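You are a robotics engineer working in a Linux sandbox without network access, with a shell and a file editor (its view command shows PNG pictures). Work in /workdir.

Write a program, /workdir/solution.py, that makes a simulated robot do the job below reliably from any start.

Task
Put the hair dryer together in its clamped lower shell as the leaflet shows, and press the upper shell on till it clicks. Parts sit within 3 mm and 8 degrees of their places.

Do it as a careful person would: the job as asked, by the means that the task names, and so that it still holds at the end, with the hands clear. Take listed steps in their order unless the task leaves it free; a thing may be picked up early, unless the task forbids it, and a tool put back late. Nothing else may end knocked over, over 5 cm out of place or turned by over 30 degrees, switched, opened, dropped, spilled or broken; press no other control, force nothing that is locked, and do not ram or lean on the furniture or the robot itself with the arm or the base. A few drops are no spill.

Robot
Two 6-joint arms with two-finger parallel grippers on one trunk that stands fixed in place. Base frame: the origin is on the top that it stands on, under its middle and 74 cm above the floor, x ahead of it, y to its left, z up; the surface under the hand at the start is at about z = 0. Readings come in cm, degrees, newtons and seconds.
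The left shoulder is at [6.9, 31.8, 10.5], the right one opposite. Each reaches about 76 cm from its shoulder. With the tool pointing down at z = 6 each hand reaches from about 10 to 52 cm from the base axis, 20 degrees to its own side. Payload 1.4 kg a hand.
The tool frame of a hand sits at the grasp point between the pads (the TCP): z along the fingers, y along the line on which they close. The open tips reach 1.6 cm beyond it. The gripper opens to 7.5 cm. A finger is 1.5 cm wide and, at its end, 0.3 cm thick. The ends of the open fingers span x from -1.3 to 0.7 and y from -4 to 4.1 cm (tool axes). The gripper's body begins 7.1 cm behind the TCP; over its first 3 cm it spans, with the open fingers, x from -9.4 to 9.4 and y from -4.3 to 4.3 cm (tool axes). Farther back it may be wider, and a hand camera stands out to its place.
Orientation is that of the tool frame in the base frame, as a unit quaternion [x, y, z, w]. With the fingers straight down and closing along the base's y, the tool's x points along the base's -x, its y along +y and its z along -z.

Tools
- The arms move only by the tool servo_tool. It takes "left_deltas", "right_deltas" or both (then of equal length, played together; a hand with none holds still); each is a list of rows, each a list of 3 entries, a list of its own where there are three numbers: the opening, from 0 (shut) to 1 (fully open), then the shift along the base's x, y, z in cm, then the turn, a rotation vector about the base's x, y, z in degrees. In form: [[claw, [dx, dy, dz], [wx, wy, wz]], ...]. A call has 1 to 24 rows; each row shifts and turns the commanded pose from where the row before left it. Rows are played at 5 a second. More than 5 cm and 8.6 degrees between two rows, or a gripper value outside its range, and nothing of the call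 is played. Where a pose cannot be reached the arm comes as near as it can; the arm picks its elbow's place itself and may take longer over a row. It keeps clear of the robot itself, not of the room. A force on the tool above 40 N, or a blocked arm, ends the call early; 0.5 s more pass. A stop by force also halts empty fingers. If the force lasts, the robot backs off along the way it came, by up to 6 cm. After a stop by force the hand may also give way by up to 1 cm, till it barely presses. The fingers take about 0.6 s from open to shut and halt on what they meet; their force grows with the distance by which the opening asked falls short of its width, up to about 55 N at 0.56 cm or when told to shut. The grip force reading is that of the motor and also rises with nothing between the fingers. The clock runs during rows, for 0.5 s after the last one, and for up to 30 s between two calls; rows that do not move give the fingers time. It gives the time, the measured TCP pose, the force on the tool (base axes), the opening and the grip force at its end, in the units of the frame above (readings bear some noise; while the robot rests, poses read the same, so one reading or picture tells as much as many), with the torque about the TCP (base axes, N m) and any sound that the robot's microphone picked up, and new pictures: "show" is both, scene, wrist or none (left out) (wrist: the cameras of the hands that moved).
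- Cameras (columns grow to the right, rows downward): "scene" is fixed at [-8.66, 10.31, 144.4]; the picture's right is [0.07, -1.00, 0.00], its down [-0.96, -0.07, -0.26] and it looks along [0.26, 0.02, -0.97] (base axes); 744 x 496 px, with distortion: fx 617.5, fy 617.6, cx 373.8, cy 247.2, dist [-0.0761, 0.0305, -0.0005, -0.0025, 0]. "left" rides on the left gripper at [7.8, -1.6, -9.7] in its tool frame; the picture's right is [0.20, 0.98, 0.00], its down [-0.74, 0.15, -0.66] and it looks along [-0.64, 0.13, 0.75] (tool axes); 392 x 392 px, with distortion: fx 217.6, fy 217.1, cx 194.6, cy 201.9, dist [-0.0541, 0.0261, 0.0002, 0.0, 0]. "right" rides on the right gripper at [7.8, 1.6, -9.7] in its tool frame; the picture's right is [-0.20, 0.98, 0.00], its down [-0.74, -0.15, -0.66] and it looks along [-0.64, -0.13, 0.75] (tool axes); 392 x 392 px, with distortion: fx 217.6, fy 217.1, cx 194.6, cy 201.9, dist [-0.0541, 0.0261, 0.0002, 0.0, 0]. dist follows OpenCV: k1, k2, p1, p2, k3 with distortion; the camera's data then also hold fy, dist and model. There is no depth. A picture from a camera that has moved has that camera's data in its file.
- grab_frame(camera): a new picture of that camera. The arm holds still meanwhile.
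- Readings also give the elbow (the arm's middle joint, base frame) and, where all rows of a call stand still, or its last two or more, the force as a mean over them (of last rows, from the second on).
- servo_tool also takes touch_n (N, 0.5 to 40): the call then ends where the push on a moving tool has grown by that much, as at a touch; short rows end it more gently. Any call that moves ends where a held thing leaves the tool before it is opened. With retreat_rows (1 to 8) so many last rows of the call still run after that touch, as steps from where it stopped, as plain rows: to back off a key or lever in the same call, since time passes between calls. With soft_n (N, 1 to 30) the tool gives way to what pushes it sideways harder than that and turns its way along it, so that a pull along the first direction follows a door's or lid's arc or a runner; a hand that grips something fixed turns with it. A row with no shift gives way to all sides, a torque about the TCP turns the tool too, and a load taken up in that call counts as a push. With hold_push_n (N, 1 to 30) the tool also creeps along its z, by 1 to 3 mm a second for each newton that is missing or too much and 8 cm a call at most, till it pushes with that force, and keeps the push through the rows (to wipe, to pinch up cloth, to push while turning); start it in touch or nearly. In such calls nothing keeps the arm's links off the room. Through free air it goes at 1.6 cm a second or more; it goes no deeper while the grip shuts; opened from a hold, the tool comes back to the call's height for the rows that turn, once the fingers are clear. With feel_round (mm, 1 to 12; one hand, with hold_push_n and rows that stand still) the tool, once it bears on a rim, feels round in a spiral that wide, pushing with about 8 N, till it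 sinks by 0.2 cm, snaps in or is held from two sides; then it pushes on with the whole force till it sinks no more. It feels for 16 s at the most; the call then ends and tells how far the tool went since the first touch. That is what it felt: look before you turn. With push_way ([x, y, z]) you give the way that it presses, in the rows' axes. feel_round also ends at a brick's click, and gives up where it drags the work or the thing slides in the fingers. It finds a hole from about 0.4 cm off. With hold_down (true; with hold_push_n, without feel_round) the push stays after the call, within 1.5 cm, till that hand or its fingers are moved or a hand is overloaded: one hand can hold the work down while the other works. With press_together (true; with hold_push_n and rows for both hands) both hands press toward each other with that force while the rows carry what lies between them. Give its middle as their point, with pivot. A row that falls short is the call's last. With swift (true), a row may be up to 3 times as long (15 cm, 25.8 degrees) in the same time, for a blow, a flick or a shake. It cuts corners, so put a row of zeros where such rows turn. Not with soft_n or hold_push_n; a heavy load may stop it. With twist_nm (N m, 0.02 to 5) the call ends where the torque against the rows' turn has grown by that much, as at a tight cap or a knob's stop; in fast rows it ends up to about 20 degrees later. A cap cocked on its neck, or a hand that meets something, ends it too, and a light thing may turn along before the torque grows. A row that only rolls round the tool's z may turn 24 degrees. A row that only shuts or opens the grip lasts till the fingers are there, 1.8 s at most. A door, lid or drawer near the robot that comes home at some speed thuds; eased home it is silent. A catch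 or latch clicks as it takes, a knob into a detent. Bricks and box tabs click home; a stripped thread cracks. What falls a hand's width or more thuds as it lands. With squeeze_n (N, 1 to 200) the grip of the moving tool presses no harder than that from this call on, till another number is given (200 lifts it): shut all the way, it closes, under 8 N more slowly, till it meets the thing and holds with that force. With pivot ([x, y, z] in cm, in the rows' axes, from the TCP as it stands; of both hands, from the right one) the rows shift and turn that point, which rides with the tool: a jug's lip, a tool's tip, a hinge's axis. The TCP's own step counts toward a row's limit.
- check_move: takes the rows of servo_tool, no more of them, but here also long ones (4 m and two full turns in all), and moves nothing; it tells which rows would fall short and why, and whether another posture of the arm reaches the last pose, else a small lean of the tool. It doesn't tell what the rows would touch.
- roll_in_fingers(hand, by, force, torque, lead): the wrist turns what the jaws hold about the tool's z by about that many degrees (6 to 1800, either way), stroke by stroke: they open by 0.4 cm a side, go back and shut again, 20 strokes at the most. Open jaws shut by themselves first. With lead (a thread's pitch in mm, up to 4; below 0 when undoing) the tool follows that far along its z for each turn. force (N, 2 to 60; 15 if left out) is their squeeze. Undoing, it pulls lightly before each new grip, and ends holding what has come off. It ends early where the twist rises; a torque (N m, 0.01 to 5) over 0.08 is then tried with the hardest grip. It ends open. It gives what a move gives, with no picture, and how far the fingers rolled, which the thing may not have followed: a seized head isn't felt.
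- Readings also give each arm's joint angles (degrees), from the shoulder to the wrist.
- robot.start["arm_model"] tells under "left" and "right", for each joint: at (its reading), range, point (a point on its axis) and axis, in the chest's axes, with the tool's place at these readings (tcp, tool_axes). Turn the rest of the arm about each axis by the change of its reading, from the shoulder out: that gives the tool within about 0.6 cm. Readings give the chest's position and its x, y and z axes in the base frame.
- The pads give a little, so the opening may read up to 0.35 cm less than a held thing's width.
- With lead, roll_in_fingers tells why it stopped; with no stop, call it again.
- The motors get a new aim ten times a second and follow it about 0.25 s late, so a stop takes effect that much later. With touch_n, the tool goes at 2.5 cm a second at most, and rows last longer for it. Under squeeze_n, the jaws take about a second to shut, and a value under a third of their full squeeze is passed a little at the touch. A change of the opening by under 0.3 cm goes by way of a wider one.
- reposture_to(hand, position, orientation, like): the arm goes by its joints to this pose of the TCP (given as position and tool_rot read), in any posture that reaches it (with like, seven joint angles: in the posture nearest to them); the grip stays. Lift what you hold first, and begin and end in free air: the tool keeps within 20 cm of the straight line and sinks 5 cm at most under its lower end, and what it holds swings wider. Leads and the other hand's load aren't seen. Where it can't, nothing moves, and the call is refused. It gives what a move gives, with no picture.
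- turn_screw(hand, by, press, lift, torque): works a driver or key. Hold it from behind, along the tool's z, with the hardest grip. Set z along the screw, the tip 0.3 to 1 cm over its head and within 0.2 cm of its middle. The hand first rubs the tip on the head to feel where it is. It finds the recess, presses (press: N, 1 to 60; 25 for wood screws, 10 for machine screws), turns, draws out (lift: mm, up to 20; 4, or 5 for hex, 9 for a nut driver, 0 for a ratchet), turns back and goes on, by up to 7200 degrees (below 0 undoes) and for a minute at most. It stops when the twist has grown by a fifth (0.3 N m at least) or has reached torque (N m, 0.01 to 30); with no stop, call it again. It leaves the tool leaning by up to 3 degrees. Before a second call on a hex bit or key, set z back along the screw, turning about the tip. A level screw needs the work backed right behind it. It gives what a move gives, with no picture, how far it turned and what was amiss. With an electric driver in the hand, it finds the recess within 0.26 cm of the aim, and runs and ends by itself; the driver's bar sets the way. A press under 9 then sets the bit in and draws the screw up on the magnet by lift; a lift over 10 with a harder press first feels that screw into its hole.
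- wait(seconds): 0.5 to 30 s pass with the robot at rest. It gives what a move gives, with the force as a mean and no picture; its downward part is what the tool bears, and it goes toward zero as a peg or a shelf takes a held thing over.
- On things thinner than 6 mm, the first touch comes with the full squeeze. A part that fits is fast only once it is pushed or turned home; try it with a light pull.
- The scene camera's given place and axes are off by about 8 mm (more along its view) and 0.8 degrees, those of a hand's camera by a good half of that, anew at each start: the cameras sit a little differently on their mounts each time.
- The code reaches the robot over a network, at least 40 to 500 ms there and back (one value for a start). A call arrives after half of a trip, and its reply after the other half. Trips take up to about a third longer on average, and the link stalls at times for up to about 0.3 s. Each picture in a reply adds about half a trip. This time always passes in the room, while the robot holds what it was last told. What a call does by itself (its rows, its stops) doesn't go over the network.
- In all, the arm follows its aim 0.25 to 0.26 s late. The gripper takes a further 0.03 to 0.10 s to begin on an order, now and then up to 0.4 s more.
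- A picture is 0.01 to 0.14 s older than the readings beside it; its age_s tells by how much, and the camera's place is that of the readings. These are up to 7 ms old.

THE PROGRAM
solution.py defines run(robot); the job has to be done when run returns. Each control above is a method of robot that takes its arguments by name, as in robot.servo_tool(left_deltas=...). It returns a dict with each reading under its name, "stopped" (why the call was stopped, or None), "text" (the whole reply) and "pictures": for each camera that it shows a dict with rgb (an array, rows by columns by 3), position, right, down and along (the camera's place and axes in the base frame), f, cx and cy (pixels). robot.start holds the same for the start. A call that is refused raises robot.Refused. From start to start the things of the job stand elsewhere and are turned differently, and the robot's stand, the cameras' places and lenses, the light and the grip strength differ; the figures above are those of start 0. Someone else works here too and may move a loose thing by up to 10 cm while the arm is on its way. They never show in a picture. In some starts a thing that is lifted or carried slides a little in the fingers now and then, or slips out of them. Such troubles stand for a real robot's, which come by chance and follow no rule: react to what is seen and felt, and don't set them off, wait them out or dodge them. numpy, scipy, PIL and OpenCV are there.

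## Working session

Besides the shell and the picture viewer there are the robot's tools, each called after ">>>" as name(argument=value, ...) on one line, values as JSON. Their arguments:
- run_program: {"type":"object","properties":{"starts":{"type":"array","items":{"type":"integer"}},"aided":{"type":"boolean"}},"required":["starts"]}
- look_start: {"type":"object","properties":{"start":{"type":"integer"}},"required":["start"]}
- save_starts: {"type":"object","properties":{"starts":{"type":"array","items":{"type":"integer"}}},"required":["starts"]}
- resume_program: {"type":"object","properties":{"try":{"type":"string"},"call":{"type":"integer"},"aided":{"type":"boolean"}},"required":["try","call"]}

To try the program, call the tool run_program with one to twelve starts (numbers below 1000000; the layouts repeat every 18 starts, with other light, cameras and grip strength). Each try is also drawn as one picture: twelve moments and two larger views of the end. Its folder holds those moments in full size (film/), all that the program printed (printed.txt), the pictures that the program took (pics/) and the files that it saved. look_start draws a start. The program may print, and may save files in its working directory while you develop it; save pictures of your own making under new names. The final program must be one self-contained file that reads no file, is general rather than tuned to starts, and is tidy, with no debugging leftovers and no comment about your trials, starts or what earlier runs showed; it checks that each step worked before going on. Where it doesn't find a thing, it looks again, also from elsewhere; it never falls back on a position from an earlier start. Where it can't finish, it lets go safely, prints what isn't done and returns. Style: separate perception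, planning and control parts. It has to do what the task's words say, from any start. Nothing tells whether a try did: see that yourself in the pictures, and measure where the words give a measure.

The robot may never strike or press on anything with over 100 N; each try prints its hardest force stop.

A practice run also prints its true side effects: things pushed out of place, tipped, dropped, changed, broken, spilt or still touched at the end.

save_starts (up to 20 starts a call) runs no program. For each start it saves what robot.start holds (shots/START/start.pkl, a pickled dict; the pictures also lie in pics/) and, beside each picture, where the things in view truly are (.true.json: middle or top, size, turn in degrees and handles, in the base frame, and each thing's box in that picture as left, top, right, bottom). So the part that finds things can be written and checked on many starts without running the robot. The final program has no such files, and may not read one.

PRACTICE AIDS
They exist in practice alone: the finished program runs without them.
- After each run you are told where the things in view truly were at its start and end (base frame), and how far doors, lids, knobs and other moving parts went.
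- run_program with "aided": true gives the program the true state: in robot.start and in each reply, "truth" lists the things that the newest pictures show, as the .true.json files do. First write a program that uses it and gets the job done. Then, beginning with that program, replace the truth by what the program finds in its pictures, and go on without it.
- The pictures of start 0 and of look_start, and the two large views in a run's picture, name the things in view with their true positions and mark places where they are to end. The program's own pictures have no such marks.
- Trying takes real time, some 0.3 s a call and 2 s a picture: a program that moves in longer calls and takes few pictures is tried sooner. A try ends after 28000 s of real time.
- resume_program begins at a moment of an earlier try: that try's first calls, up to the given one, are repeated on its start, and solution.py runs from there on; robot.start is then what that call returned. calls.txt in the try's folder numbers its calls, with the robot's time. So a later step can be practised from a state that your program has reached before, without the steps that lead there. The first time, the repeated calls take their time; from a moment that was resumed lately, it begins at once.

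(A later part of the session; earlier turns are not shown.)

```bash
cd /workdir && cat src/30_vision.py
```

```text
# ======================================================================================================================
# Perception: pictures, and fitting a shape to a picture
# ======================================================================================================================

GLARE = 250     # from here on a colour is cut off


class Lens:
    def __init__(self, data):
        self.focal = np.array([data['f'], data.get('fy', data['f'])])
        self.centre = np.array([data['cx'], data['cy']])
        self.distortion = np.array(data.get('dist', np.zeros(5)), float)
        self.size = np.array(data['rgb'].shape[1::-1])

    def _bend(self, x):
        k1, k2, p1, p2, k3 = self.distortion
        r2 = np.minimum((x * x).sum(-1, keepdims=True), 2.5)
        xy = 2 * x[..., :1] * x[..., 1:]
        return x * (1 + r2 * (k1 + r2 * (k2 + r2 * k3))) + xy * [p1, p2] + (r2 + 2 * x * x) * [p2, p1]

    def project(self, points):
        return self._bend(points[..., :2] / np.maximum(points[..., 2:], .01)) * self.focal + self.centre

    def rays(self, uv):
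        goal = x = (uv - self.centre) / self.focal
        for _ in range(5):
            x = x + goal - self._bend(x)
        return np.concatenate([x, np.ones_like(x[..., :1])], -1)

    def inside(self, uv, border=2):
        return ((uv >= border) & (uv <= self.size - 1 - border)).all(-1)

    def slopes(self, T, points):
        """Change of the points' pixels (n, 2, 6) with a twist of their frame T."""
        P = apply(T, points)
        g = np.eye(2) * (self.focal / P[:, 2:])[:, None]
        g = np.concatenate([g, -g @ P[:, :2, None] / P[:, 2:, None]], -1) @ T[:3, :3]
        return np.concatenate([g, np.cross(points[:, None], g)], -1)


def sample(image, uv):
    uv = uv.astype(np.float32)
    return cv2.remap(image, uv[..., 0], uv[..., 1], cv2.INTER_LINEAR, borderMode=cv2.BORDER_REPLICATE)


def tone_of(rgb):
    log = np.log(rgb + 12)
    return np.stack([log.mean(-1), log[..., 0] - log[..., 1], log[..., 1] - log[..., 2]], -1)


def colour_of(tone):
    log = tone[..., 1:2] * [1, 0, 0] - tone[..., 2:] * [0, 0, 1]
    return np.exp(log - log.mean(-1, keepdims=True) + tone[..., :1]) - 12


def table_tone(rgb, earlier):
    """The table's tone in a picture, given those in the camera's earlier ones. The blue plates tell where to look for
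    it, and what it is where it is glaring."""
    colours = cv2.blur(rgb.astype(np.float32), (3, 3))[::3, ::3].reshape(-1, 3)
    glaring = colours.max(1) > GLARE
    tones = tone_of(colours[~glaring])
    tone = usual = np.median(earlier, 0) if earlier else tone_of(PAINT_RGB[PAINT['table']])
    blue = tones[(length(tones[:, 1:] - tone[1:] + .33) < .16) & (tones[:, 0] > 4.3)]
    if len(blue) > 200:
        tone = np.r_[np.percentile(blue[:, 0], 60) + .5, np.median(blue[:, 1:], 0) + .335]
    for _ in range(3):
        alike = tones[(length(tones[:, 1:] - tone[1:]) < .035) & (tones[:, 0] > 4.6)]
        if len(alike) > 500:
            tone = np.r_[tone[0] if glaring.sum() > len(alike) / 2 else np.percentile(alike[:, 0], 60), np.median(alike[:, 1:], 0)]
    return usual if len(earlier) > 3 and length((tone - usual)[1:]) > .03 else tone


class Picture:
    """A picture, the table's tone in it, and what is known of where it was taken."""

    def __init__(self, camera, data, table):
        self.camera, self.lens, self.raw, self.table = camera, Lens(data), data['rgb'], table
        self.pose = self.posture = self.gripper = None
        self.cover = np.full(self.raw.shape[:2], np.inf, np.float32)

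    @cached_property
    def palette(self):
        """The colour of each paint in full light."""
        return colour_of(tone_of(PAINT_RGB) - tone_of(PAINT_RGB[PAINT['table']]) + self.table)

    @cached_property
    def paints(self):
        """For each paint, how likely each pixel is to show it, from 0 to 255."""
        tones, odds = tone_of(cv2.GaussianBlur(self.raw.astype(np.float32), (0, 0), .6)), []
        for mean, spread in np.array(list(TONES.values())):
            lit = mean + self.table + np.outer([-.8, 0, .8], [spread[0], 0, 0])
            spread = (spread * [.75, 1, 1]).astype(np.float32)
            odds.append(sum((1 + np.square((tones - tone) / spread).sum(-1) / 8) ** -5.5 / (3 * spread.prod())
                            for tone in tone_of(np.minimum(colour_of(lit), 255)).astype(np.float32)))
        return np.tensordot(255 * PAINT_TONES, odds / (np.sum(odds, 0) + .5), 1).astype(np.uint8)

    def cover_with_balls(self, centres, radii):
        """Note how near the robot is in each pixel."""
        P = apply(inv(self.pose), centres)
        for k in np.argsort(-P[:, 2]):
            if P[k, 2] > 1.5 * radii[k] and length(P[k, :2]) < 2 * P[k, 2]:
                radius = 1.1 * self.lens.focal[0] * radii[k] * length(P[k]) / P[k, 2] ** 2 + 2
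                cv2.circle(self.cover, self.lens.project(P[k]).astype(int), int(radius), float(P[k, 2]), -1)

    def silhouette(self, solids, margin):
        """Mask of solids that are given in the camera's frame."""
        mask = np.zeros(self.cover.shape, np.uint8)
        for vertices, faces, _ in solids:
            uv = np.clip(self.lens.project(vertices), -3000, 3000).round().astype(np.int32)
            for face in faces[(vertices[faces, 2] > .5).all(1)]:
                cv2.fillConvexPoly(mask, uv[face], 1)
        return cv2.dilate(mask, np.ones((2 * margin + 1,) * 2, np.uint8)) > 0

    def shows(self, points):
        """Which points of the camera's frame are in the picture and not behind an arm."""
        uv = self.lens.project(points)
        column, row = np.moveaxis(np.clip(uv, 0, self.lens.size - 1).astype(int), -1, 0)
        return self.lens.inside(uv, 3) & (points[..., 2] > 2) & (points[..., 2] < self.cover[row, column])


def cast(rays, bodies, up):
    """Depth, body number, paint and light of what each ray (z = 1) meets. Bodies are (mesh, pose in the camera)."""
    triangles, marks = [], []
    for k, (mesh, T) in enumerate(bodies):
        corners, normals = apply(T, mesh.vertices)[mesh.faces], mesh.normals @ T[:3, :3].T
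        front = ((normals * corners[:, 0]).sum(1) < -1e-4) & (corners[..., 2].max(1) > .5)
        triangles.append(corners[front])
        marks.append(np.c_[np.full(front.sum(), k), mesh.paints[front], .6 + .4 * np.clip(normals[front] @ up, -.4, 1)])
    triangles, marks = np.concatenate(triangles), np.concatenate(marks)
    flat = triangles[..., :2] / np.maximum(triangles[..., 2:], 1e-3)
    low, high = flat.min(1), flat.max(1)
    inverse = inv(triangles.swapaxes(1, 2)).astype(np.float32)

    depth, met = np.full(len(rays), np.inf), np.tile([-1., PAINT['table'], 1.], (len(rays), 1))
    tile = np.floor(rays[:, :2] / .16) @ [1, 1000]
    for group in (np.flatnonzero(tile == k) for k in np.unique(tile)):
        near = np.flatnonzero(((low <= rays[group, :2].max(0)) & (high >= rays[group, :2].min(0))).all(1))
        if len(near):
            weights = inverse[near] @ rays[group].T.astype(np.float32)
            nearness = np.where(weights.min(1) >= -1e-6, weights.sum(1), 0)
            hit = nearness.max(0) > 0
            depth[group[hit]], met[group[hit]] = 1 / nearness.max(0)[hit], marks[near[nearness.argmax(0)[hit]]]
    return depth, met[:, 0].astype(int), met[:, 1].astype(int), met[:, 2]


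def thinned(items, limit):
    return items[np.linspace(0, len(items) - 1, min(limit, len(items))).astype(int)]


class Outline:
    """The points on a mesh's edges that a picture should show, with what lies `gap` pixels to either side."""

    def __init__(self, picture, mesh, T, others, gap, limit):
        self.picture = picture
        front = ((mesh.points - inv(T)[:3, 3])[:, None] * mesh.normals[mesh.sides]).sum(-1) < 0
        edge = (front[:, 0] != front[:, 1]) | mesh.sharp & front[:, 0]
        chosen = thinned(np.flatnonzero(edge & picture.shows(apply(T, mesh.points))), limit)
        self.points, self.runs = mesh.points[chosen], mesh.runs[chosen]
        P, (uv, normal, span) = apply(T, self.points), self.place(T)
        rays = np.concatenate([P / P[:, 2:], *(picture.lens.rays(uv + side * gap * normal) for side in (1, -1))])
        met = cast(rays, [(mesh, T), *others], picture.pose[2, :3])
        depth, owner, paint, light = (values.reshape(3, -1) for values in met)
        seen = ~((owner > 0) & (depth < P[:, 2] - .15)).any(0) & (depth[0] > P[:, 2] - .06) & (span > .4)
        self.points, self.runs, self.weight = self.points[seen], self.runs[seen], np.minimum(span[seen] / 3, 1.5)
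        self.own, self.paint, self.light = owner[1:, seen] == 0, paint[1:, seen], light[1:, seen]

    def place(self, T):
        """Pixel, normal and length in pixels of each piece of edge."""
        uv = self.picture.lens.project(apply(T, self.points))
        run = (self.picture.lens.project(apply(T, self.points + .05 * self.runs)) - uv) / .05
        return uv, unit(run[:, ::-1] * [1, -1]), length(run)

    def match(self, T, reach):
        """For each point: where the picture has such an edge, its normal, the trust in it and the most that can be."""
        uv, normal, _ = self.place(T)
        offsets = np.arange(-reach - 1, reach + 1.01, .5)
        across = uv[:, None] + offsets[:, None] * normal[:, None]
        rgb, gain = self.picture.raw.astype(np.float32), np.exp(5.25 - min(self.picture.table[0], 5.4))
        profile = sum(sample(rgb, across + k * normal[:, None, ::-1] * [1, -1]) for k in (-.8, .8)) / 2
        painted = np.minimum(self.picture.palette[self.paint] * self.light[..., None], 255)
        sides = np.where(self.own[..., None], painted, [profile[:, -1], profile[:, 0]])
        step, slope = gain * (sides[0] - sides[1]), gain * (profile[:, 2:] - profile[:, :-2])
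        alike = (unit(slope - .5 * slope.mean(-1, keepdims=True)) * unit(step - .5 * step.mean(-1, keepdims=True))[:, None]).sum(-1)
        strength = length(slope)
        before, peak, after = strength[:, :-2], strength[:, 1:-1], strength[:, 2:]
        clear = np.clip(peak / (.25 * length(step)[:, None] + 1e-6), 0, 1.5) * np.clip(alike[:, 1:-1] / .4 - .4, 0, 1)
        merit = (peak >= before) * (peak > after) * (peak > 3) * clear * np.exp(-.5 * (offsets[2:-2] / reach) ** 2)
        best = np.arange(len(uv)), merit.argmax(1)
        bulge = np.minimum(before[best] - 2 * peak[best] + after[best], -1e-6)
        found = offsets[2:-2][best[1]] + np.clip(.25 * (before[best] - after[best]) / bulge, -.5, .5)
        due = self.weight * (length(step) > 14) * self.own.any(0)
        trust = due * (merit[best] > .15) * np.minimum(peak[best] / 14, 1) * np.minimum(2 * clear[best], 1)
        return uv + found[:, None] * normal, normal, trust, due


class Stencil:
    """Probes that a mesh's paints should fill, on its faces and inside its outline, and should not fill outside it."""

    def __init__(self, picture, mesh, T, others):
        self.picture, self.T = picture, T
        middle = apply(T, mesh.middle)
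        radius = picture.lens.focal[0] * mesh.radius / max(middle[2], mesh.radius)
        self.gap = np.clip(radius / 10, 1.2, 3.5)
        outline = Outline(picture, mesh, T, others, self.gap, 500)
        uv, normal, _ = outline.place(T)
        differ = (PAINT_TONES[outline.paint[0]] * PAINT_TONES[outline.paint[1]]).sum(1) == 0
        side, k = np.nonzero(outline.own & (differ | ~outline.own[::-1]))
        self.size = outline.weight[k].sum()
        if len(k) < 10:
            self.size = 0
            return
        side, k = thinned(side, 120), thinned(k, 120)
        inward, weight = self.gap * normal[k] * (1 - 2 * side[:, None]), .6 * outline.weight[k] / outline.weight[k].sum()

        mesh_uv = grid(*(np.linspace(low, high, 15)[1:-1] for low, high in zip(uv.min(0), uv.max(0))))
        rays = picture.lens.rays(mesh_uv)
        depth, owner, paint, _ = cast(rays, [(mesh, T), *others], picture.pose[2, :3])
        on = np.flatnonzero(owner == 0)
        on = on[picture.shows(rays[on] * depth[on, None])]
        self.points = np.concatenate([outline.points[k]] * 2 + [apply(inv(T), rays[on] * depth[on, None])])
        self.uv = np.concatenate([uv[k] + inward, uv[k] - inward, mesh_uv[on]])
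        self.paint = np.concatenate([outline.paint[side, k]] * 2 + [paint[on]])
        self.weight = np.r_[weight, -weight * differ[k], np.full(len(on), .4 / max(len(on), 1))]

    def scores(self, uv):
        column, row = (np.clip(uv[..., k] + .5, 0, self.picture.lens.size[k] - 1).astype(int) for k in (0, 1))
        return self.picture.paints[self.paint, row, column] @ (self.weight / 255).astype(np.float32)

    def search(self, spread, rng):
        """Score and pose of the best place within a covariance, and how many pixels away that is."""
        slopes = self.picture.lens.slopes(self.T, self.points).astype(np.float32)
        values, vectors = np.linalg.eigh(spread)
        root = vectors * np.sqrt(np.maximum(values, 0))
        pixels = (slopes @ root).reshape(-1, 6).astype(np.float32)
        values, vectors = np.linalg.eigh(pixels.T @ pixels / len(self.uv))
        count = int(np.clip(8 * np.sqrt(1 + values / self.gap ** 2).prod(), 100, 5000))
        tries = np.vstack([np.zeros(6), 1.2 * rng.normal(size=(count, 6))])
        for width in (1., .7, .45, .25, None):
            moves = (tries.astype(np.float32) @ pixels.T).reshape(len(tries), -1, 2)
            scores = self.scores(self.uv.astype(np.float32) + moves)
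            order = np.argsort(.004 * np.square(tries).sum(1) - scores)
            if width:
                noise = rng.normal(size=(240, 6)) / np.sqrt(2 + 3 * values / (width * self.gap) ** 2) @ vectors.T
                tries = np.vstack([tries[order[:8]], np.tile(tries[order[:8]], (30, 1)) + noise])
        best = order[0]
        return scores[best], self.T @ twist(root @ tries[best]), length(moves[best]).mean()


@dataclass
class Fit:
    T: np.ndarray            # the mesh's pose in the camera
    information: np.ndarray  # what the picture alone says about a twist of that pose ...
    pull: np.ndarray         # ... and where it would take it
    colours: float           # how well the colours agree, up to 1
    edges: float             # share of the expected edges that are there
    size: float              # how much outline is in view
    quality: float = 0.      # both agreements against those of a good picture


def fit_edges(picture, mesh, others, T, prior, spread, reaches=(3, 2, 1.5, 1.5)):
    """Draw a pose T onto the picture's edges, against a prior pose with that covariance."""
    for k, reach in enumerate(reaches):
        if k % 2 == 0:
            outline = Outline(picture, mesh, T, others, 1.1, 2500)
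            if len(outline.points) < 10:
                return None
        goal, normal, trust, due = outline.match(T, reach)
        scale = max(.5, reach / 3.3)
        for _ in range(3):
            miss = ((goal - picture.lens.project(apply(T, outline.points))) * normal).sum(1)
            weight = trust / (scale ** 2 + miss ** 2) * min(1, 2 / np.sqrt(trust.sum() + 1e-9))
            J = (picture.lens.slopes(T, outline.points) * normal[..., None]).sum(1)
            information, pull = J.T @ (J * weight[:, None]), J.T @ (weight * miss)
            change = np.linalg.solve(spread @ information + np.eye(6), spread @ pull + untwist(inv(T) @ prior))
            T, miss, pull = T @ twist(change), miss - J @ change, pull - information @ change
    stencil = Stencil(picture, mesh, T, others)
    edges = np.minimum(1.5 * trust, due)[abs(miss) < .8].sum() / (due.sum() + 1e-9)
    return Fit(T, information, pull, stencil.scores(stencil.uv) if stencil.size else 0., edges, due.sum())


def fit_colours(picture, mesh, others, T, spread, rng):
    """Score and pose of the best match of a mesh's colours near T."""
    score = -1.
    for share in (1., .15):
        stencil = Stencil(picture, mesh, T, others)
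        if not stencil.size:
            break
        score, T, pixels = stencil.search(share * spread, rng)
        if pixels < 3 * stencil.gap:
            break
    return score, T


# ======================================================================================================================
# Perception: the filter over arms, cameras and things
# ======================================================================================================================

def camera_pose(data):
    return pose(Rotation.from_matrix(np.transpose([data['right'], data['down'], data['along']])), data['position'])


def read_pose(reply, hand):
    return pose(Rotation.from_quat(reply[f'{hand}_tool_rot']), reply[f'{hand}_position'])


def covariance(T, sigmas, held=False):
    """Covariance of a twist of T, from spreads in cm and degrees along its parent's axes and, as a seventh, about its
    own y. A held thing turns about the tool's origin, any other about its own."""
    root = adjoint(inv(T if held else shift(*-T[:3, 3]) @ T)) * np.multiply(sigmas[:6], [1, 1, 1, DEG, DEG, DEG])
    return root @ root.T + np.diag([0, 0, 0, 0, np.radians(sum(sigmas[6:])) ** 2, 0])


@dataclass
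class Posture:
    """An arm's joint readings, the way each joint last moved, and the torque of gravity on it."""
    q: np.ndarray
    way: np.ndarray
    load: np.ndarray


class Belief:
    """Extended Kalman filter. A joint is off from its reading by an offset, sag, play and a passing slack."""
    SLACK = .09

    def __init__(self, start):
        self.x, self.P = np.zeros(0), np.zeros((0, 0))
        self.index, self.origin, self.holder, self.posture = {}, {}, {}, {}
        for hand in HANDS:
            for term, sigmas in (('offset', [2.] * 6), ('sag', [0, .12, .15, .6, .6, .6]), ('play', [.15] * 6),
                                 ('slack', [self.SLACK] * 6), ('stand', [.2, .2, .3])):
                self._reset((hand, term), np.diag(np.square(sigmas)))
            mount = inv(read_pose(start, hand)) @ camera_pose(start['pictures'][hand])
            self.put((hand, 'mount'), mount, [.5, .5, .5, .6, .6, .6])
        self.put('scene', camera_pose(start['pictures']['scene']), [.8, .8, 1.2, .7, .7, .7])

    def _reset(self, key, spread):
        if key not in self.index:
            self.index[key] = np.arange(len(spread)) + len(self.x)
            self.x, self.P = np.pad(self.x, (0, len(spread))), np.pad(self.P, (0, len(spread)))
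        at = self.index[key]
        self.x[at], self.P[at], self.P[:, at] = 0, 0, 0
        self.P[np.ix_(at, at)] = spread

    def put(self, key, T, sigmas, holder=None):
        """Start afresh with a body at T, on the table or in a hand."""
        self._reset(key, covariance(T, sigmas, holder))
        self.origin[key], self.holder[key] = T, holder

    def spread(self, key, sigmas):
        return covariance(self.local(key), sigmas, self.holder[key])

    def loosen(self, key, sigmas):
        """Allow for a body having moved by about that much along its parent's axes."""
        self.P[np.ix_(self.index[key], self.index[key])] += self.spread(key, sigmas)

    def read(self, hand, q):
        old = self.posture.get(hand)
        way = np.clip(old.way + (q - old.q) / .25, -1, 1) if old else np.zeros(6)
        self.assume(hand, Posture(q, way, gravity_torques(hand, q)))

    def assume(self, hand, posture):
        change = abs(posture.q - self.posture.get(hand, posture).q)
        at, kept = self.index[hand, 'slack'], np.exp(-change / 6 - change.max() / 30)
        self.x[at] *= kept
        self.P[at] *= kept[:, None]
        self.P[:, at] *= kept
        self.P[at, at] += self.SLACK ** 2 * (1 - kept ** 2)
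        self.posture[hand] = posture

    def _value(self, key, x):
        return (self.x if x is None else x)[..., self.index[key]]

    def joint_error(self, hand, load, x=None):
        offset, sag, play, slack = (self._value((hand, term), x) for term in ('offset', 'sag', 'play', 'slack'))
        return offset + sag * load + play * self.posture[hand].way + slack

    def joints(self, hand, x=None):
        return self.posture[hand].q + self.joint_error(hand, self.posture[hand].load, x)

    def tool(self, hand, x=None):
        return shift(*np.moveaxis(self._value((hand, 'stand'), x), -1, 0)) @ tool_pose(hand, self.joints(hand, x))

    def joints_for(self, hand, T):
        return joint_angles(hand, shift(*-self._value((hand, 'stand'), None)) @ T)

    def readings_at(self, hand, q):
        """What the joints read when they truly are at q."""
        return q - self.joint_error(hand, gravity_torques(hand, q))

    def local(self, key, x=None):
        return self.origin[key] @ twist(self._value(key, x))

    def body(self, key, x=None):
        return self.tool(self.holder[key], x) @ self.local(key, x) if self.holder[key] else self.local(key, x)

    def camera(self, name, x=None):
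        return self.tool(name, x) @ self.local((name, 'mount'), x) if name in HANDS else self.local(name, x)

    def linearise(self, relation):
        """A pose that depends on the state, and the change of its twist with the state."""
        T = relation(self.x)
        return T, untwist(inv(T) @ relation(self.x + 1e-4 * np.eye(len(self.x)))).T * 1e4

    def predict(self, relation):
        T, G = self.linearise(relation)
        return T, G @ self.P @ G.T

    def absorb(self, relation, T, information, pull=np.zeros(6)):
        """Take in a measurement of such a pose."""
        before = self.x
        for _ in range(2):
            predicted, G = self.linearise(relation)
            gain = self.P @ G.T @ inv(np.eye(6) + information @ G @ self.P @ G.T)
            self.x = before + gain @ (pull - information @ (untwist(inv(T) @ predicted) - G @ (self.x - before)))
        self.P = self.P - gain @ information @ G @ self.P
        self.P = (self.P + self.P.T) / 2

    def hand_over(self, key, holder):
        """From now on a body moves with that hand, or with none."""
        T, G = self.linearise(lambda x: inv(self.tool(holder, x)) @ self.body(key, x) if holder else self.body(key, x))
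        change = np.eye(len(self.x))
        change[self.index[key]] = G
        self.P, self.x[self.index[key]] = change @ self.P @ change.T, 0
        self.origin[key], self.holder[key] = T, holder
```

```bash
cd /workdir && cat src/40_world.py
```

```text
# ======================================================================================================================
# Perception: finding things and keeping track of them
# ======================================================================================================================

FAR = 2000.     # height of an eye that looks straight down on things


def rated_fit(picture, thing, others, T, prior, spread):
    fit = fit_edges(picture, thing.mesh, others, T, prior, spread)
    if fit:
        fit.quality = np.sqrt(max(fit.colours, 0) * fit.edges) / thing.clarity
    return fit


def distinct(places):
    return [place for k, place in enumerate(places) if all(length(place - earlier) > 1.2 for earlier in places[:k])]


def top_probes(thing, rest):
    """Points, paints and weights that tell a thing from above: its upper faces, and a rim where it is not."""
    corners = apply(rest, thing.mesh.vertices)
    step = np.clip(thing.mesh.radius / 25, .2, .6)
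    xs, ys = (np.arange(low - 2, high + 2, step) for low, high in zip(corners.min(0)[:2], corners.max(0)[:2]))
    xy = grid(xs, ys)
    rays = np.c_[xy * [-1, 1] / FAR, np.ones(len(xy))]
    depth, owner, paint, _ = cast(rays, [(thing.mesh, inv(shift(z=FAR) @ DOWN) @ rest)], np.zeros(3))
    away, nearest = distance_transform_edt((owner < 0).reshape(len(xs), -1), step, return_indices=True)
    away, nearest = away.ravel(), (nearest[0] * len(ys) + nearest[1]).ravel()
    groups = [np.flatnonzero((owner == 0) & (paint == k)) for k in np.unique(paint[owner == 0])]
    shares = np.sqrt([len(group) for group in groups])
    groups = [thinned(group, 1 + int(130 * share / shares.sum())) for group, share in zip(groups, shares)]
    inside, rim = np.concatenate(groups), thinned(np.flatnonzero((away > 1.1) & (away < 1.9)), 60)
    chosen = np.r_[inside, rim]
    weights = np.r_[np.full(len(inside), 1 / len(inside)), np.full(len(rim), -.8 / len(rim))]
    return np.c_[xy[chosen], FAR - depth[nearest[chosen]]], paint[nearest[chosen]], weights


class TopView:
    """Pictures laid over one another on level planes. Masked pixels are left out."""
    CELL, PAD = .5, 64
    XS, YS = np.arange(-16, 100, CELL), np.arange(-70, 90, CELL)
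    CELLS = grid(XS, YS).reshape(len(XS), len(YS), 2)
    LEVELS = np.array([.3, 1.8, 3.2, 4.6, 6.5, 10, 14, 18, 22])

    def __init__(self, pictures, masks):
        self.pictures, self.masks, self.layers = pictures, masks, {}

    def layer(self, level):
        """For each paint, its share in each cell; and how well each cell has been seen."""
        if level not in self.layers:
            cells = np.insert(self.CELLS, 2, self.LEVELS[level], -1)
            total, seen = np.zeros((len(PAINTS), *cells.shape[:2]), np.float32), np.zeros(cells.shape[:2], np.float32)
            for picture, mask in zip(self.pictures, self.masks):
                P = apply(inv(picture.pose), cells)
                uv = picture.lens.project(P).astype(np.float32)
                fineness = picture.lens.focal[0] * (picture.pose[2, 3] - cells[..., 2]) / np.square(P).sum(-1)
                weight = picture.shows(P) * (sample(mask.astype(np.uint8), uv) == 0) * np.clip(fineness, 0, 8) ** 2
                total += np.array([sample(paint, uv) for paint in picture.paints]) * weight.astype(np.float32)
                seen += weight
            self.layers[level] = (total / (seen + .3)).astype(np.uint8), seen
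        return self.layers[level]

    def share(self, paint):
        return self.layer(0)[0][PAINT[paint]] / 255

    def spots(self, level, paint, size):
        """A paint's share without the areas that are wider than that."""
        shares, seen = self.layer(level)
        areas = np.where(seen > .5, shares[paint] / (1 - .3 / (seen + .31)), 255).astype(np.float32)
        areas = cv2.morphologyEx(areas, cv2.MORPH_OPEN, np.ones((int(max(size, 8) / self.CELL) | 1,) * 2, np.uint8))
        return np.maximum(shares[paint] - areas, 0)

    def matches(self, thing, rest, allowed, count):
        """The places where a thing matches best: (score, pose), the best first."""
        points, paints, weights = top_probes(thing, rest)
        levels = abs(points[:, 2:] - self.LEVELS).argmin(1)
        maps = {key: np.pad(self.spots(*key, 2.4 * thing.mesh.radius), self.PAD) for key in set(zip(levels, paints))}
        yaws = np.linspace(0, 360, int(np.clip(4 * thing.mesh.radius, 8, 60)), endpoint=False)
        best, best_yaw = np.full(allowed.shape, -1, np.float32), np.zeros(allowed.shape)
        for yaw in yaws:
            score = np.zeros_like(best)
            offsets = np.round(apply(rz(yaw), points)[:, :2] / self.CELL).astype(int) + self.PAD
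            for (i, j), level, paint, weight in zip(offsets, levels, paints, weights):
                cv2.scaleAdd(maps[level, paint][i:i + len(self.XS), j:j + len(self.YS)], weight / 255, score, score)
            best_yaw[score > best] = yaw
            best = np.maximum(best, score)
        best, found = np.where(allowed, best, -1), []
        for _ in range(count):
            at = np.unravel_index(best.argmax(), best.shape)
            found.append((float(best[at]), shift(*self.CELLS[at]) @ rz(best_yaw[at]) @ rest))
            best[length(self.CELLS - self.CELLS[at]) < max(3, thing.mesh.radius / 2)] = -1
        return found


class World:
    """What the robot knows: the filter, the things in it, the top view and the room that is free of walls."""
    GOOD, SURE = .6, .85       # qualities of a fit that is believed, and of one that ends a search

    def __init__(self, start):
        self.belief, self.rng = Belief(start), np.random.default_rng(0)
        self.known, self.survey, self.overview, self.inland = [], [], None, None
        self.opening, self.widths, self.tones = {}, {}, {}
        self.read(start)
        self.footing = np.vstack([self.balls(hand)[0][:, :2] for hand in HANDS] + [[(-35, -38), (-35, 38)]])
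        self.walls = ConvexHull(self.footing).equations

    def read(self, reply):
        for hand in HANDS:
            self.belief.read(hand, joint_angles(hand, read_pose(reply, hand)))
            self.opening[hand] = reply[f'{hand}_opening']

    def pose(self, thing):
        return self.belief.body(thing.name)

    def put(self, thing, T, sigmas, holder=None):
        self.belief.put(thing.name, T, sigmas, holder)
        if thing not in self.known:
            self.known.append(thing)

    def forget(self, thing):
        self.known = [other for other in self.known if other is not thing]

    def tie(self, thing, anchor, offset, sigmas):
        """Put a thing at about that offset from another."""
        self.put(thing, self.pose(anchor) @ offset, [9, 9, 9, 30, 30, 30])
        self.belief.absorb(lambda x: inv(self.belief.body(anchor.name, x)) @ self.belief.body(thing.name, x),
                           offset, inv(covariance(offset, sigmas)))

    def holder(self, thing):
        return self.belief.holder[thing.name] if thing in self.known else None

    def in_dryer(self, part):
        return inv(self.pose(LOWER_SHELL)) @ self.pose(part)

    def held(self, hand):
        return next((thing for thing in self.known if self.belief.holder[thing.name] == hand), None)

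    def blocks(self, but=()):
        return STAND + [block.placed(self.pose(thing)) for thing in self.known
                        if thing not in but and not self.belief.holder[thing.name] for block in thing.blocks]

    def balls(self, hand):
        return robot_balls(hand, self.belief.joints(hand), self.opening[hand])

    def support(self, xy, radius):
        """Height of the table or of the plate that lies on it there, and whether that is all even."""
        point = np.r_[xy, TRAY_Z / 2]
        if min(block.distance(np.r_[xy, z]) for block in self.blocks(but=PARTS) for z in (2., 4.)) < radius / 2:
            return PLATE_Z, False
        for thing, z in ((LOWER_SHELL, PLATE_Z), (RACK, TRAY_Z)):
            if thing in self.known:
                plate = thing.blocks[0].placed(self.pose(thing))
                beyond = (abs(apply(inv(plate.T), point)) - plate.half)[:2].max()
                if beyond < radius:
                    return z * (beyond < 0), beyond < -radius
        near = length(TopView.CELLS - xy)
        ring = (near > radius / 2) & (near < radius + 1.5)
        blue, table = (self.overview.share(paint)[ring].sum() + 1e-6 for paint in ('blue', 'table'))
        return TRAY_Z * (blue > table), min(blue, table) < .15 * max(blue, table)

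    # ---- pictures

    def picture(self, camera, data):
        tones = self.tones.setdefault(camera, [])
        tones.append(table_tone(data['rgb'], tones))
        picture = Picture(camera, data, tones[-1])
        picture.pose = self.belief.camera(camera)
        sets = [POST_BALLS.T[:3].T, POST_BALLS[:, 3]], *([values[:ARM_BALL_COUNT if hand == camera else None]
                                                          for values in self.balls(hand)] for hand in HANDS)
        picture.cover_with_balls(*map(np.concatenate, zip(*sets)))
        if camera in HANDS:
            picture.posture, picture.gripper = self.belief.posture[camera], gripper_mesh(camera, self.opening[camera])
        return picture

    @contextmanager
    def at(self, picture):
        """Go back to the posture in which a picture was taken."""
        now = self.belief.posture.get(picture.camera)
        if now:
            self.belief.assume(picture.camera, picture.posture)
        picture.pose = self.belief.camera(picture.camera)
        yield
        picture.pose = self.belief.camera(picture.camera)
        if now:
            self.belief.assume(picture.camera, now)

    def bodies(self, picture, but=None):
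        """Meshes and poses, in the camera's frame, of all that may hide something in a picture."""
        bodies = [(thing.mesh, inv(picture.pose) @ self.pose(thing)) for thing in self.known if thing is not but]
        if picture.gripper:
            bodies.append((picture.gripper, inv(self.belief.local((picture.camera, 'mount')))))
        return bodies

    def beside(self, picture, thing, T):
        """Those of the bodies that lie in the same direction as a thing at T."""
        def cone(mesh, at):
            middle = apply(at, mesh.middle)
            return unit(middle), np.arcsin(mesh.radius / length(middle)) if length(middle) > mesh.radius else np.pi
        axis, angle = cone(thing.mesh, T)
        return [body for body in self.bodies(picture, thing)
                if np.arccos(np.clip(cone(*body)[0] @ axis, -1, 1)) < angle + cone(*body)[1] + .1]

    def top_view(self, pictures, but=()):
        """The top view without the robot's hands and the known things. Plates stay in it, as things may lie on them."""
        masks = []
        for picture in pictures:
            with self.at(picture):
                shown = [thing.mesh for thing in but]
                solids = [solid for mesh, T in self.bodies(picture) if mesh not in shown for solid in moved(T, *mesh.solids)
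                          if solid[2] != PAINT['blue']]
                masks.append(picture.silhouette(solids, 4) | (picture.raw.min(-1) > GLARE))
        return TopView(pictures, masks)

    def map_room(self):
        """Bring the top view up to date. There is no wall where there is table."""
        self.overview = self.top_view(self.survey, but=PARTS)
        table = (self.overview.share('table') > .6).astype(np.uint8)
        table = cv2.morphologyEx(table, cv2.MORPH_OPEN, cv2.getStructuringElement(cv2.MORPH_ELLIPSE, (11, 11))) > 0
        self.walls = ConvexHull(np.vstack([self.footing, TopView.CELLS[table]])).equations
        edges = ConvexHull(np.vstack([[(3, -40), (3, 40), (10, 0)], TopView.CELLS[table]])).equations
        self.inland = -(TopView.CELLS @ edges[:, :2].T + edges[:, 2]).max(-1)

    def wall_distance(self, points):
        return -(points[..., :2] @ self.walls[:, :2].T + self.walls[:, 2]).max(-1)

    # ---- fitting

    def calibrate(self, picture):
        """Find how a hand's camera sits from the fingers in its picture."""
        def relation(x):
            return inv(self.belief.local((picture.camera, 'mount'), x))
        T, spread = self.belief.predict(relation)
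        fit = fit_edges(picture, picture.gripper, [], fit_colours(picture, picture.gripper, [], T, spread, self.rng)[1], T, spread)
        if fit and fit.edges > .5:
            self.belief.absorb(relation, fit.T, fit.information, fit.pull)
        return bool(fit and fit.edges > .5)

    def relation(self, picture, thing):
        return lambda x: inv(self.belief.camera(picture.camera, x)) @ self.belief.body(thing.name, x)

    def fit(self, picture, thing, T, spread):
        others = self.beside(picture, thing, T)
        return rated_fit(picture, thing, others, fit_colours(picture, thing.mesh, others, T, spread, self.rng)[1], T, spread)

    def track(self, picture, thing, leeway=None):
        """Refine a known thing's pose from a picture. With a leeway, also try whether it has moved by that much."""
        with self.at(picture):
            relation = self.relation(picture, thing)
            T, spread = self.belief.predict(relation)
            fit = self.fit(picture, thing, T, spread)
            if leeway:
                wide = self.fit(picture, thing, T, spread + self.belief.spread(thing.name, leeway))
                lifted = wide and self.holder(thing) and (picture.pose @ (wide.T - T))[2, 3] > -.1
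                if wide and wide.quality > max(self.GOOD, (fit.quality if fit else 0) + (.3 if lifted else .1)):
                    self.belief.loosen(thing.name, leeway)
                    fit = wide
            if not fit or fit.quality < self.GOOD or fit.size < 8:
                return None
            self.belief.absorb(relation, fit.T, fit.information, fit.pull)
            return fit

    def direction(self, picture, part):
        """The area in a picture that speaks for a part's direction, less that which speaks for the opposite one."""
        with self.at(picture):
            T = inv(picture.pose) @ self.pose(part)
            others = self.beside(picture, part, T)
        step = part.mesh.radius / 25
        points = T[:3, 3] + np.insert(grid(*[np.arange(-32, 33) * step] * 2), 2, 0, 1)
        points = points[picture.shows(points)]
        column, row = (picture.lens.project(points) + .5).astype(int).T
        own, opposite = (cast(points / points[:, 2:], [(part.mesh, T @ rz(yaw)), *others], picture.pose[2, :3])[2] for yaw in (0, 180))
        telling = (PAINT_TONES[own] * PAINT_TONES[opposite]).sum(1) == 0
        return (picture.paints[own, row, column] / 255 - picture.paints[opposite, row, column] / 255)[telling].sum() * step ** 2

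    def guesses(self, picture, thing, poses, sigmas, count):
        """Quality and base pose of the best fits from some poses, the best first."""
        trials = []
        with self.at(picture):
            camera, doubt = self.belief.predict(partial(self.belief.camera, picture.camera))
            for T in poses:
                seen = inv(camera) @ T
                carry = adjoint(inv(seen))
                spread, others = covariance(T, sigmas) + carry @ doubt @ carry.T, self.beside(picture, thing, seen)
                trials.append((*fit_colours(picture, thing.mesh, others, seen, spread, self.rng), seen, spread, others))
            fits = [rated_fit(picture, thing, others, found, seen, spread)
                    for _, found, seen, spread, others in sorted(trials, key=lambda trial: -trial[0])[:count]]
        return sorted([(fit.quality, camera @ fit.T, fit) for fit in fits if fit and fit.size > 8], key=lambda guess: -guess[0])

    def adopt(self, picture, thing, T, fit, sigmas):
        self.put(thing, T, sigmas)
        with self.at(picture):
            self.belief.absorb(self.relation(picture, thing), fit.T, fit.information, fit.pull)

    def best_pictures(self, pictures, thing, T, least=1.):
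        """Those of the pictures that show a thing at T, the best first."""
        merits = []
        for picture in pictures:
            P = apply(inv(picture.pose) @ T, thinned(thing.mesh.points, 100))
            shown = picture.shows(P) & (P[:, 1] < (0 if picture.gripper else np.inf))
            merits.append(shown.mean() ** 2 * picture.lens.focal[0] / length(P).mean())
        return [pictures[k] for k in np.argsort(merits)[::-1] if merits[k] > least]

    def locate_fixed(self, thing, likeness=None, hints=()):
        """Find the fixture, the rack or the leaflet in the survey."""
        likeness, found = likeness or thing, []
        matches = self.top_view(self.survey).matches(likeness, shift(), np.ones(TopView.CELLS.shape[:2], bool), 3)
        for T in [T for _, T in matches] + list(hints):
            for picture in self.best_pictures(self.survey, thing, T)[:2]:
                found += [(*guess, picture) for guess in self.guesses(picture, likeness, [T], [2, 2, .03, .05, .05, 4], 1)]
        if found:
            quality, T, fit, picture = max(found, key=lambda guess: guess[0])
            if quality > self.GOOD:
                self.adopt(picture, thing, upright(T, 0.), fit, [4, 4, .03, .05, .05, 6])

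    def study_survey(self):
        """Find the fixed things that are still missing, and with them the room."""
        if LOWER_SHELL not in self.known:
            self.locate_fixed(LOWER_SHELL)
        if RACK not in self.known:
            self.locate_fixed(RACK, FULL_RACK)
            for part in DISC_PARTS * (RACK in self.known):
                self.tie(part, RACK, DISCS[part.name][0], [.1, .1, .05, 2, .1, 1])
        if LEAFLET not in self.known:
            behind = [upright(self.pose(LOWER_SHELL), 0) @ shift(11, y) for y in (-4, 0, 4) if LOWER_SHELL in self.known]
            self.locate_fixed(LEAFLET, hints=behind)
        self.map_room()

    def candidates(self, part, rests, pictures, near=None):
        """Places where a loose part may lie, by all the pictures together and by the last one alone."""
        cells, fixed = np.insert(TopView.CELLS, 2, .3, -1), [block.placed(self.pose(LEAFLET)) for block in LEAFLET.blocks
                                                              if LEAFLET in self.known]
        allowed = np.min([block.distance(cells) for block in STAND + fixed] + [self.inland], 0) > min(part.mesh.radius / 2, 3)
        if near is not None:
            allowed &= length(TopView.CELLS - near[:2]) < 13 + part.mesh.radius / 2
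        places = []
        for group in [pictures] + [pictures[-1:]] * (len(pictures) > 1):
            view = self.top_view(group)
            matches = sorted((match for rest in rests for match in view.matches(part, rest, allowed, 3)), key=lambda match: -match[0])
            places += distinct([part.middle(T) for score, T in matches if score > max(.1, .6 * matches[0][0])])[:3]
        return distinct(places + ([] if near is None else [near]))

    def strays(self, part, picture):
        """Places on the known things where a picture shows a part's colours instead of theirs."""
        step, own = 3, np.unique(part.mesh.paints)
        columns, rows = (np.arange(0, size, step) for size in picture.lens.size)
        uv = grid(columns, rows)
        with self.at(picture):
            rays, bodies = picture.lens.rays(uv), self.bodies(picture, part)
            depth, owner, paint, _ = cast(rays, bodies, picture.pose[2, :3])
        on = np.isin(owner, [k for k, (mesh, _) in enumerate(bodies) if mesh not in (picture.gripper, LEAFLET.mesh)])
        points = rays * np.where(on, depth, 0)[:, None]
        alien = PAINT_TONES[own] @ PAINT_TONES[paint].T == 0
        shown = (picture.paints[own][:, ::step, ::step].swapaxes(1, 2).reshape(len(own), -1) / 255 * alien).max(0)
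        marked = np.flatnonzero(picture.shows(points) & (shown > .5))
        area, places = np.square(step * depth[marked] / picture.lens.focal[0]), []
        together = length(rays[marked, None] - rays[marked]) * depth[marked, None] < part.mesh.radius
        while len(places) < 2 and len(marked) and (together @ area).max() > .25 * part.mesh.radius ** 2:
            group = together[(together @ area).argmax()]
            middle = rays[marked[group]].mean(0) * (np.percentile(depth[marked[group]], 25) - part.mesh.radius / 3)
            places.append(apply(picture.pose, middle))
            area = area * ~group
        return places

    def sunk(self, part, T):
        """The share of a part at T that would lie below the top of the table, the fixture or the rack."""
        points, eye = apply(T, thinned(part.mesh.points, 60)), shift(*T[:2, 3], FAR) @ DOWN
        P = apply(inv(eye), points)
        bodies = [(thing.mesh, inv(eye) @ self.pose(thing)) for thing in (LOWER_SHELL, RACK) if thing in self.known]
        tops = np.clip(FAR - cast(P / P[:, 2:], bodies, np.zeros(3))[0], 0, part.seat[2, 3] - .5)
        return np.mean(points[:, 2] < tops - .4) * (part not in DISC_PARTS)

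    def best_guess(self, pictures, part, poses, sigmas):
        """The best fit from some poses: its quality in all the pictures, the pose it came from and its fit to the first."""
        best = 0., None, None
        for quality, T, fit in self.guesses(pictures[0], part, poses, sigmas, max(5, len(poses) // 8))[:3 + len(poses) // 50]:
            others = [self.guesses(picture, part, [T], [.3, .3, .2, 1, 1, 3], 1) for picture in pictures[1:]]
            quality = np.mean([quality] + [guess[0][0] if guess else quality - .15 for guess in others]) - self.sunk(part, T)
            if quality > best[0]:
                start = min(poses, key=lambda pose: length(difference(pose, T)[3:]))
                best = quality, shift(*(T - start)[:2, 3]) @ start, fit
        return best

    def lying(self, part, xy, rests):
        """Poses in which a part may lie at a place, and how far it may be from one of them."""
        z, even = self.support(xy, min(part.mesh.radius, 2.5))
        poses = [shift(*(xy - part.middle(rz(yaw) @ rest)[:2]), z) @ rz(yaw) @ rest
                 for rest in rests for yaw in np.arange(0, 180 if part.reversible and not part.round else 360, 30)]
        return poses, [.6, .6, *([.05, 1, 1] if even else [.3, 6, 6]), 12, 12 * part.round]

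    def caught(self, part, place):
        """The same for a part that may be caught on something in any way."""
        turns = Rotation.concatenate([Rotation.create_group('I') * Rotation.random(random_state=self.rng) for _ in range(3)])
        return list(pose(turns, place - turns.apply(part.mesh.middle))), [.5, .5, .5, 12, 12, 12, 0]

    def trials(self, part, pictures, near, hints):
        """Groups of poses to try for a part, the likely ones first: bonus, poses and how far it may be from them."""
        places = self.candidates(part, part.rests[:1], pictures, near)
        for place in places:
            yield -.03, *self.lying(part, place[:2], part.rests[:1])
        for T in hints:
            yield 0., [T], [.4, .4, .3, 5, 5, 5, 12 * part.round]
        if part.rests[1:]:
            places = distinct(self.candidates(part, part.rests[1:], pictures, near) + places)
            for place in places:
                yield -.07, *self.lying(part, place[:2], part.rests[1:])
        if near is not None:
            places = [place for picture in pictures[-2:] for place in self.strays(part, picture)] + [
                place for place in places if not self.support(place[:2], part.mesh.radius)[1]]
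            for place in distinct([place for place in places if length(place - near) < 15])[:3]:
                yield -.12, *self.caught(part, place)

    def recognise(self, part, pictures, near=None, hints=()):
        """Look for a loose part in some pictures and take it in. Hints are poses in which it may well be.
        Gives the quality of the find, or 0."""
        self.forget(part)
        best = self.GOOD,
        for bonus, poses, sigmas in self.trials(part, pictures, near, hints):
            if chosen := self.best_pictures(pictures, part, poses[0])[:2]:
                quality, T, fit = self.best_guess(chosen, part, poses, sigmas)
                if quality + bonus > best[0]:
                    best = quality + bonus, chosen, T, fit, np.multiply(sigmas, [6, 6, 1, 1, 1, 2.5, 1])
            if best[0] > self.SURE + .1:
                break
        if len(best) == 1:
            return 0.
        quality, (first, *others), *guess = best
        self.adopt(first, part, *guess)
        for picture in others:
            self.track(picture, part)
        return quality

    def settle_direction(self, part, pictures, earlier):
        """Turn a part end for end if the pictures, or sure earlier poses, say so. Tells whether they leave no doubt."""
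        evidence = sum(self.direction(picture, part) for picture in pictures) if part.lookalike else np.inf
        for T, (yaw, weight) in product(earlier, ((0, 2), (180, -2))):
            change = difference(T, self.pose(part) @ rz(yaw))
            evidence += weight * (length(change[:3]) < 1.5 and length(change[3:]) < 35)
        if evidence < 0:
            self.put(part, self.pose(part) @ rz(180), [.5, .5, .2, 3, 3, 5])
            for picture in pictures:
                self.track(picture, part)
        return abs(evidence) > 1

    def touch_down(self, part, z):
        """Take in that a held part has come to rest with its origin at that height."""
        T = shift(z=z - self.pose(part)[2, 3]) @ self.pose(part)
        self.belief.absorb(partial(self.belief.body, part.name), T, inv(covariance(T, [50, 50, .1, 500, 500, 500])))
```

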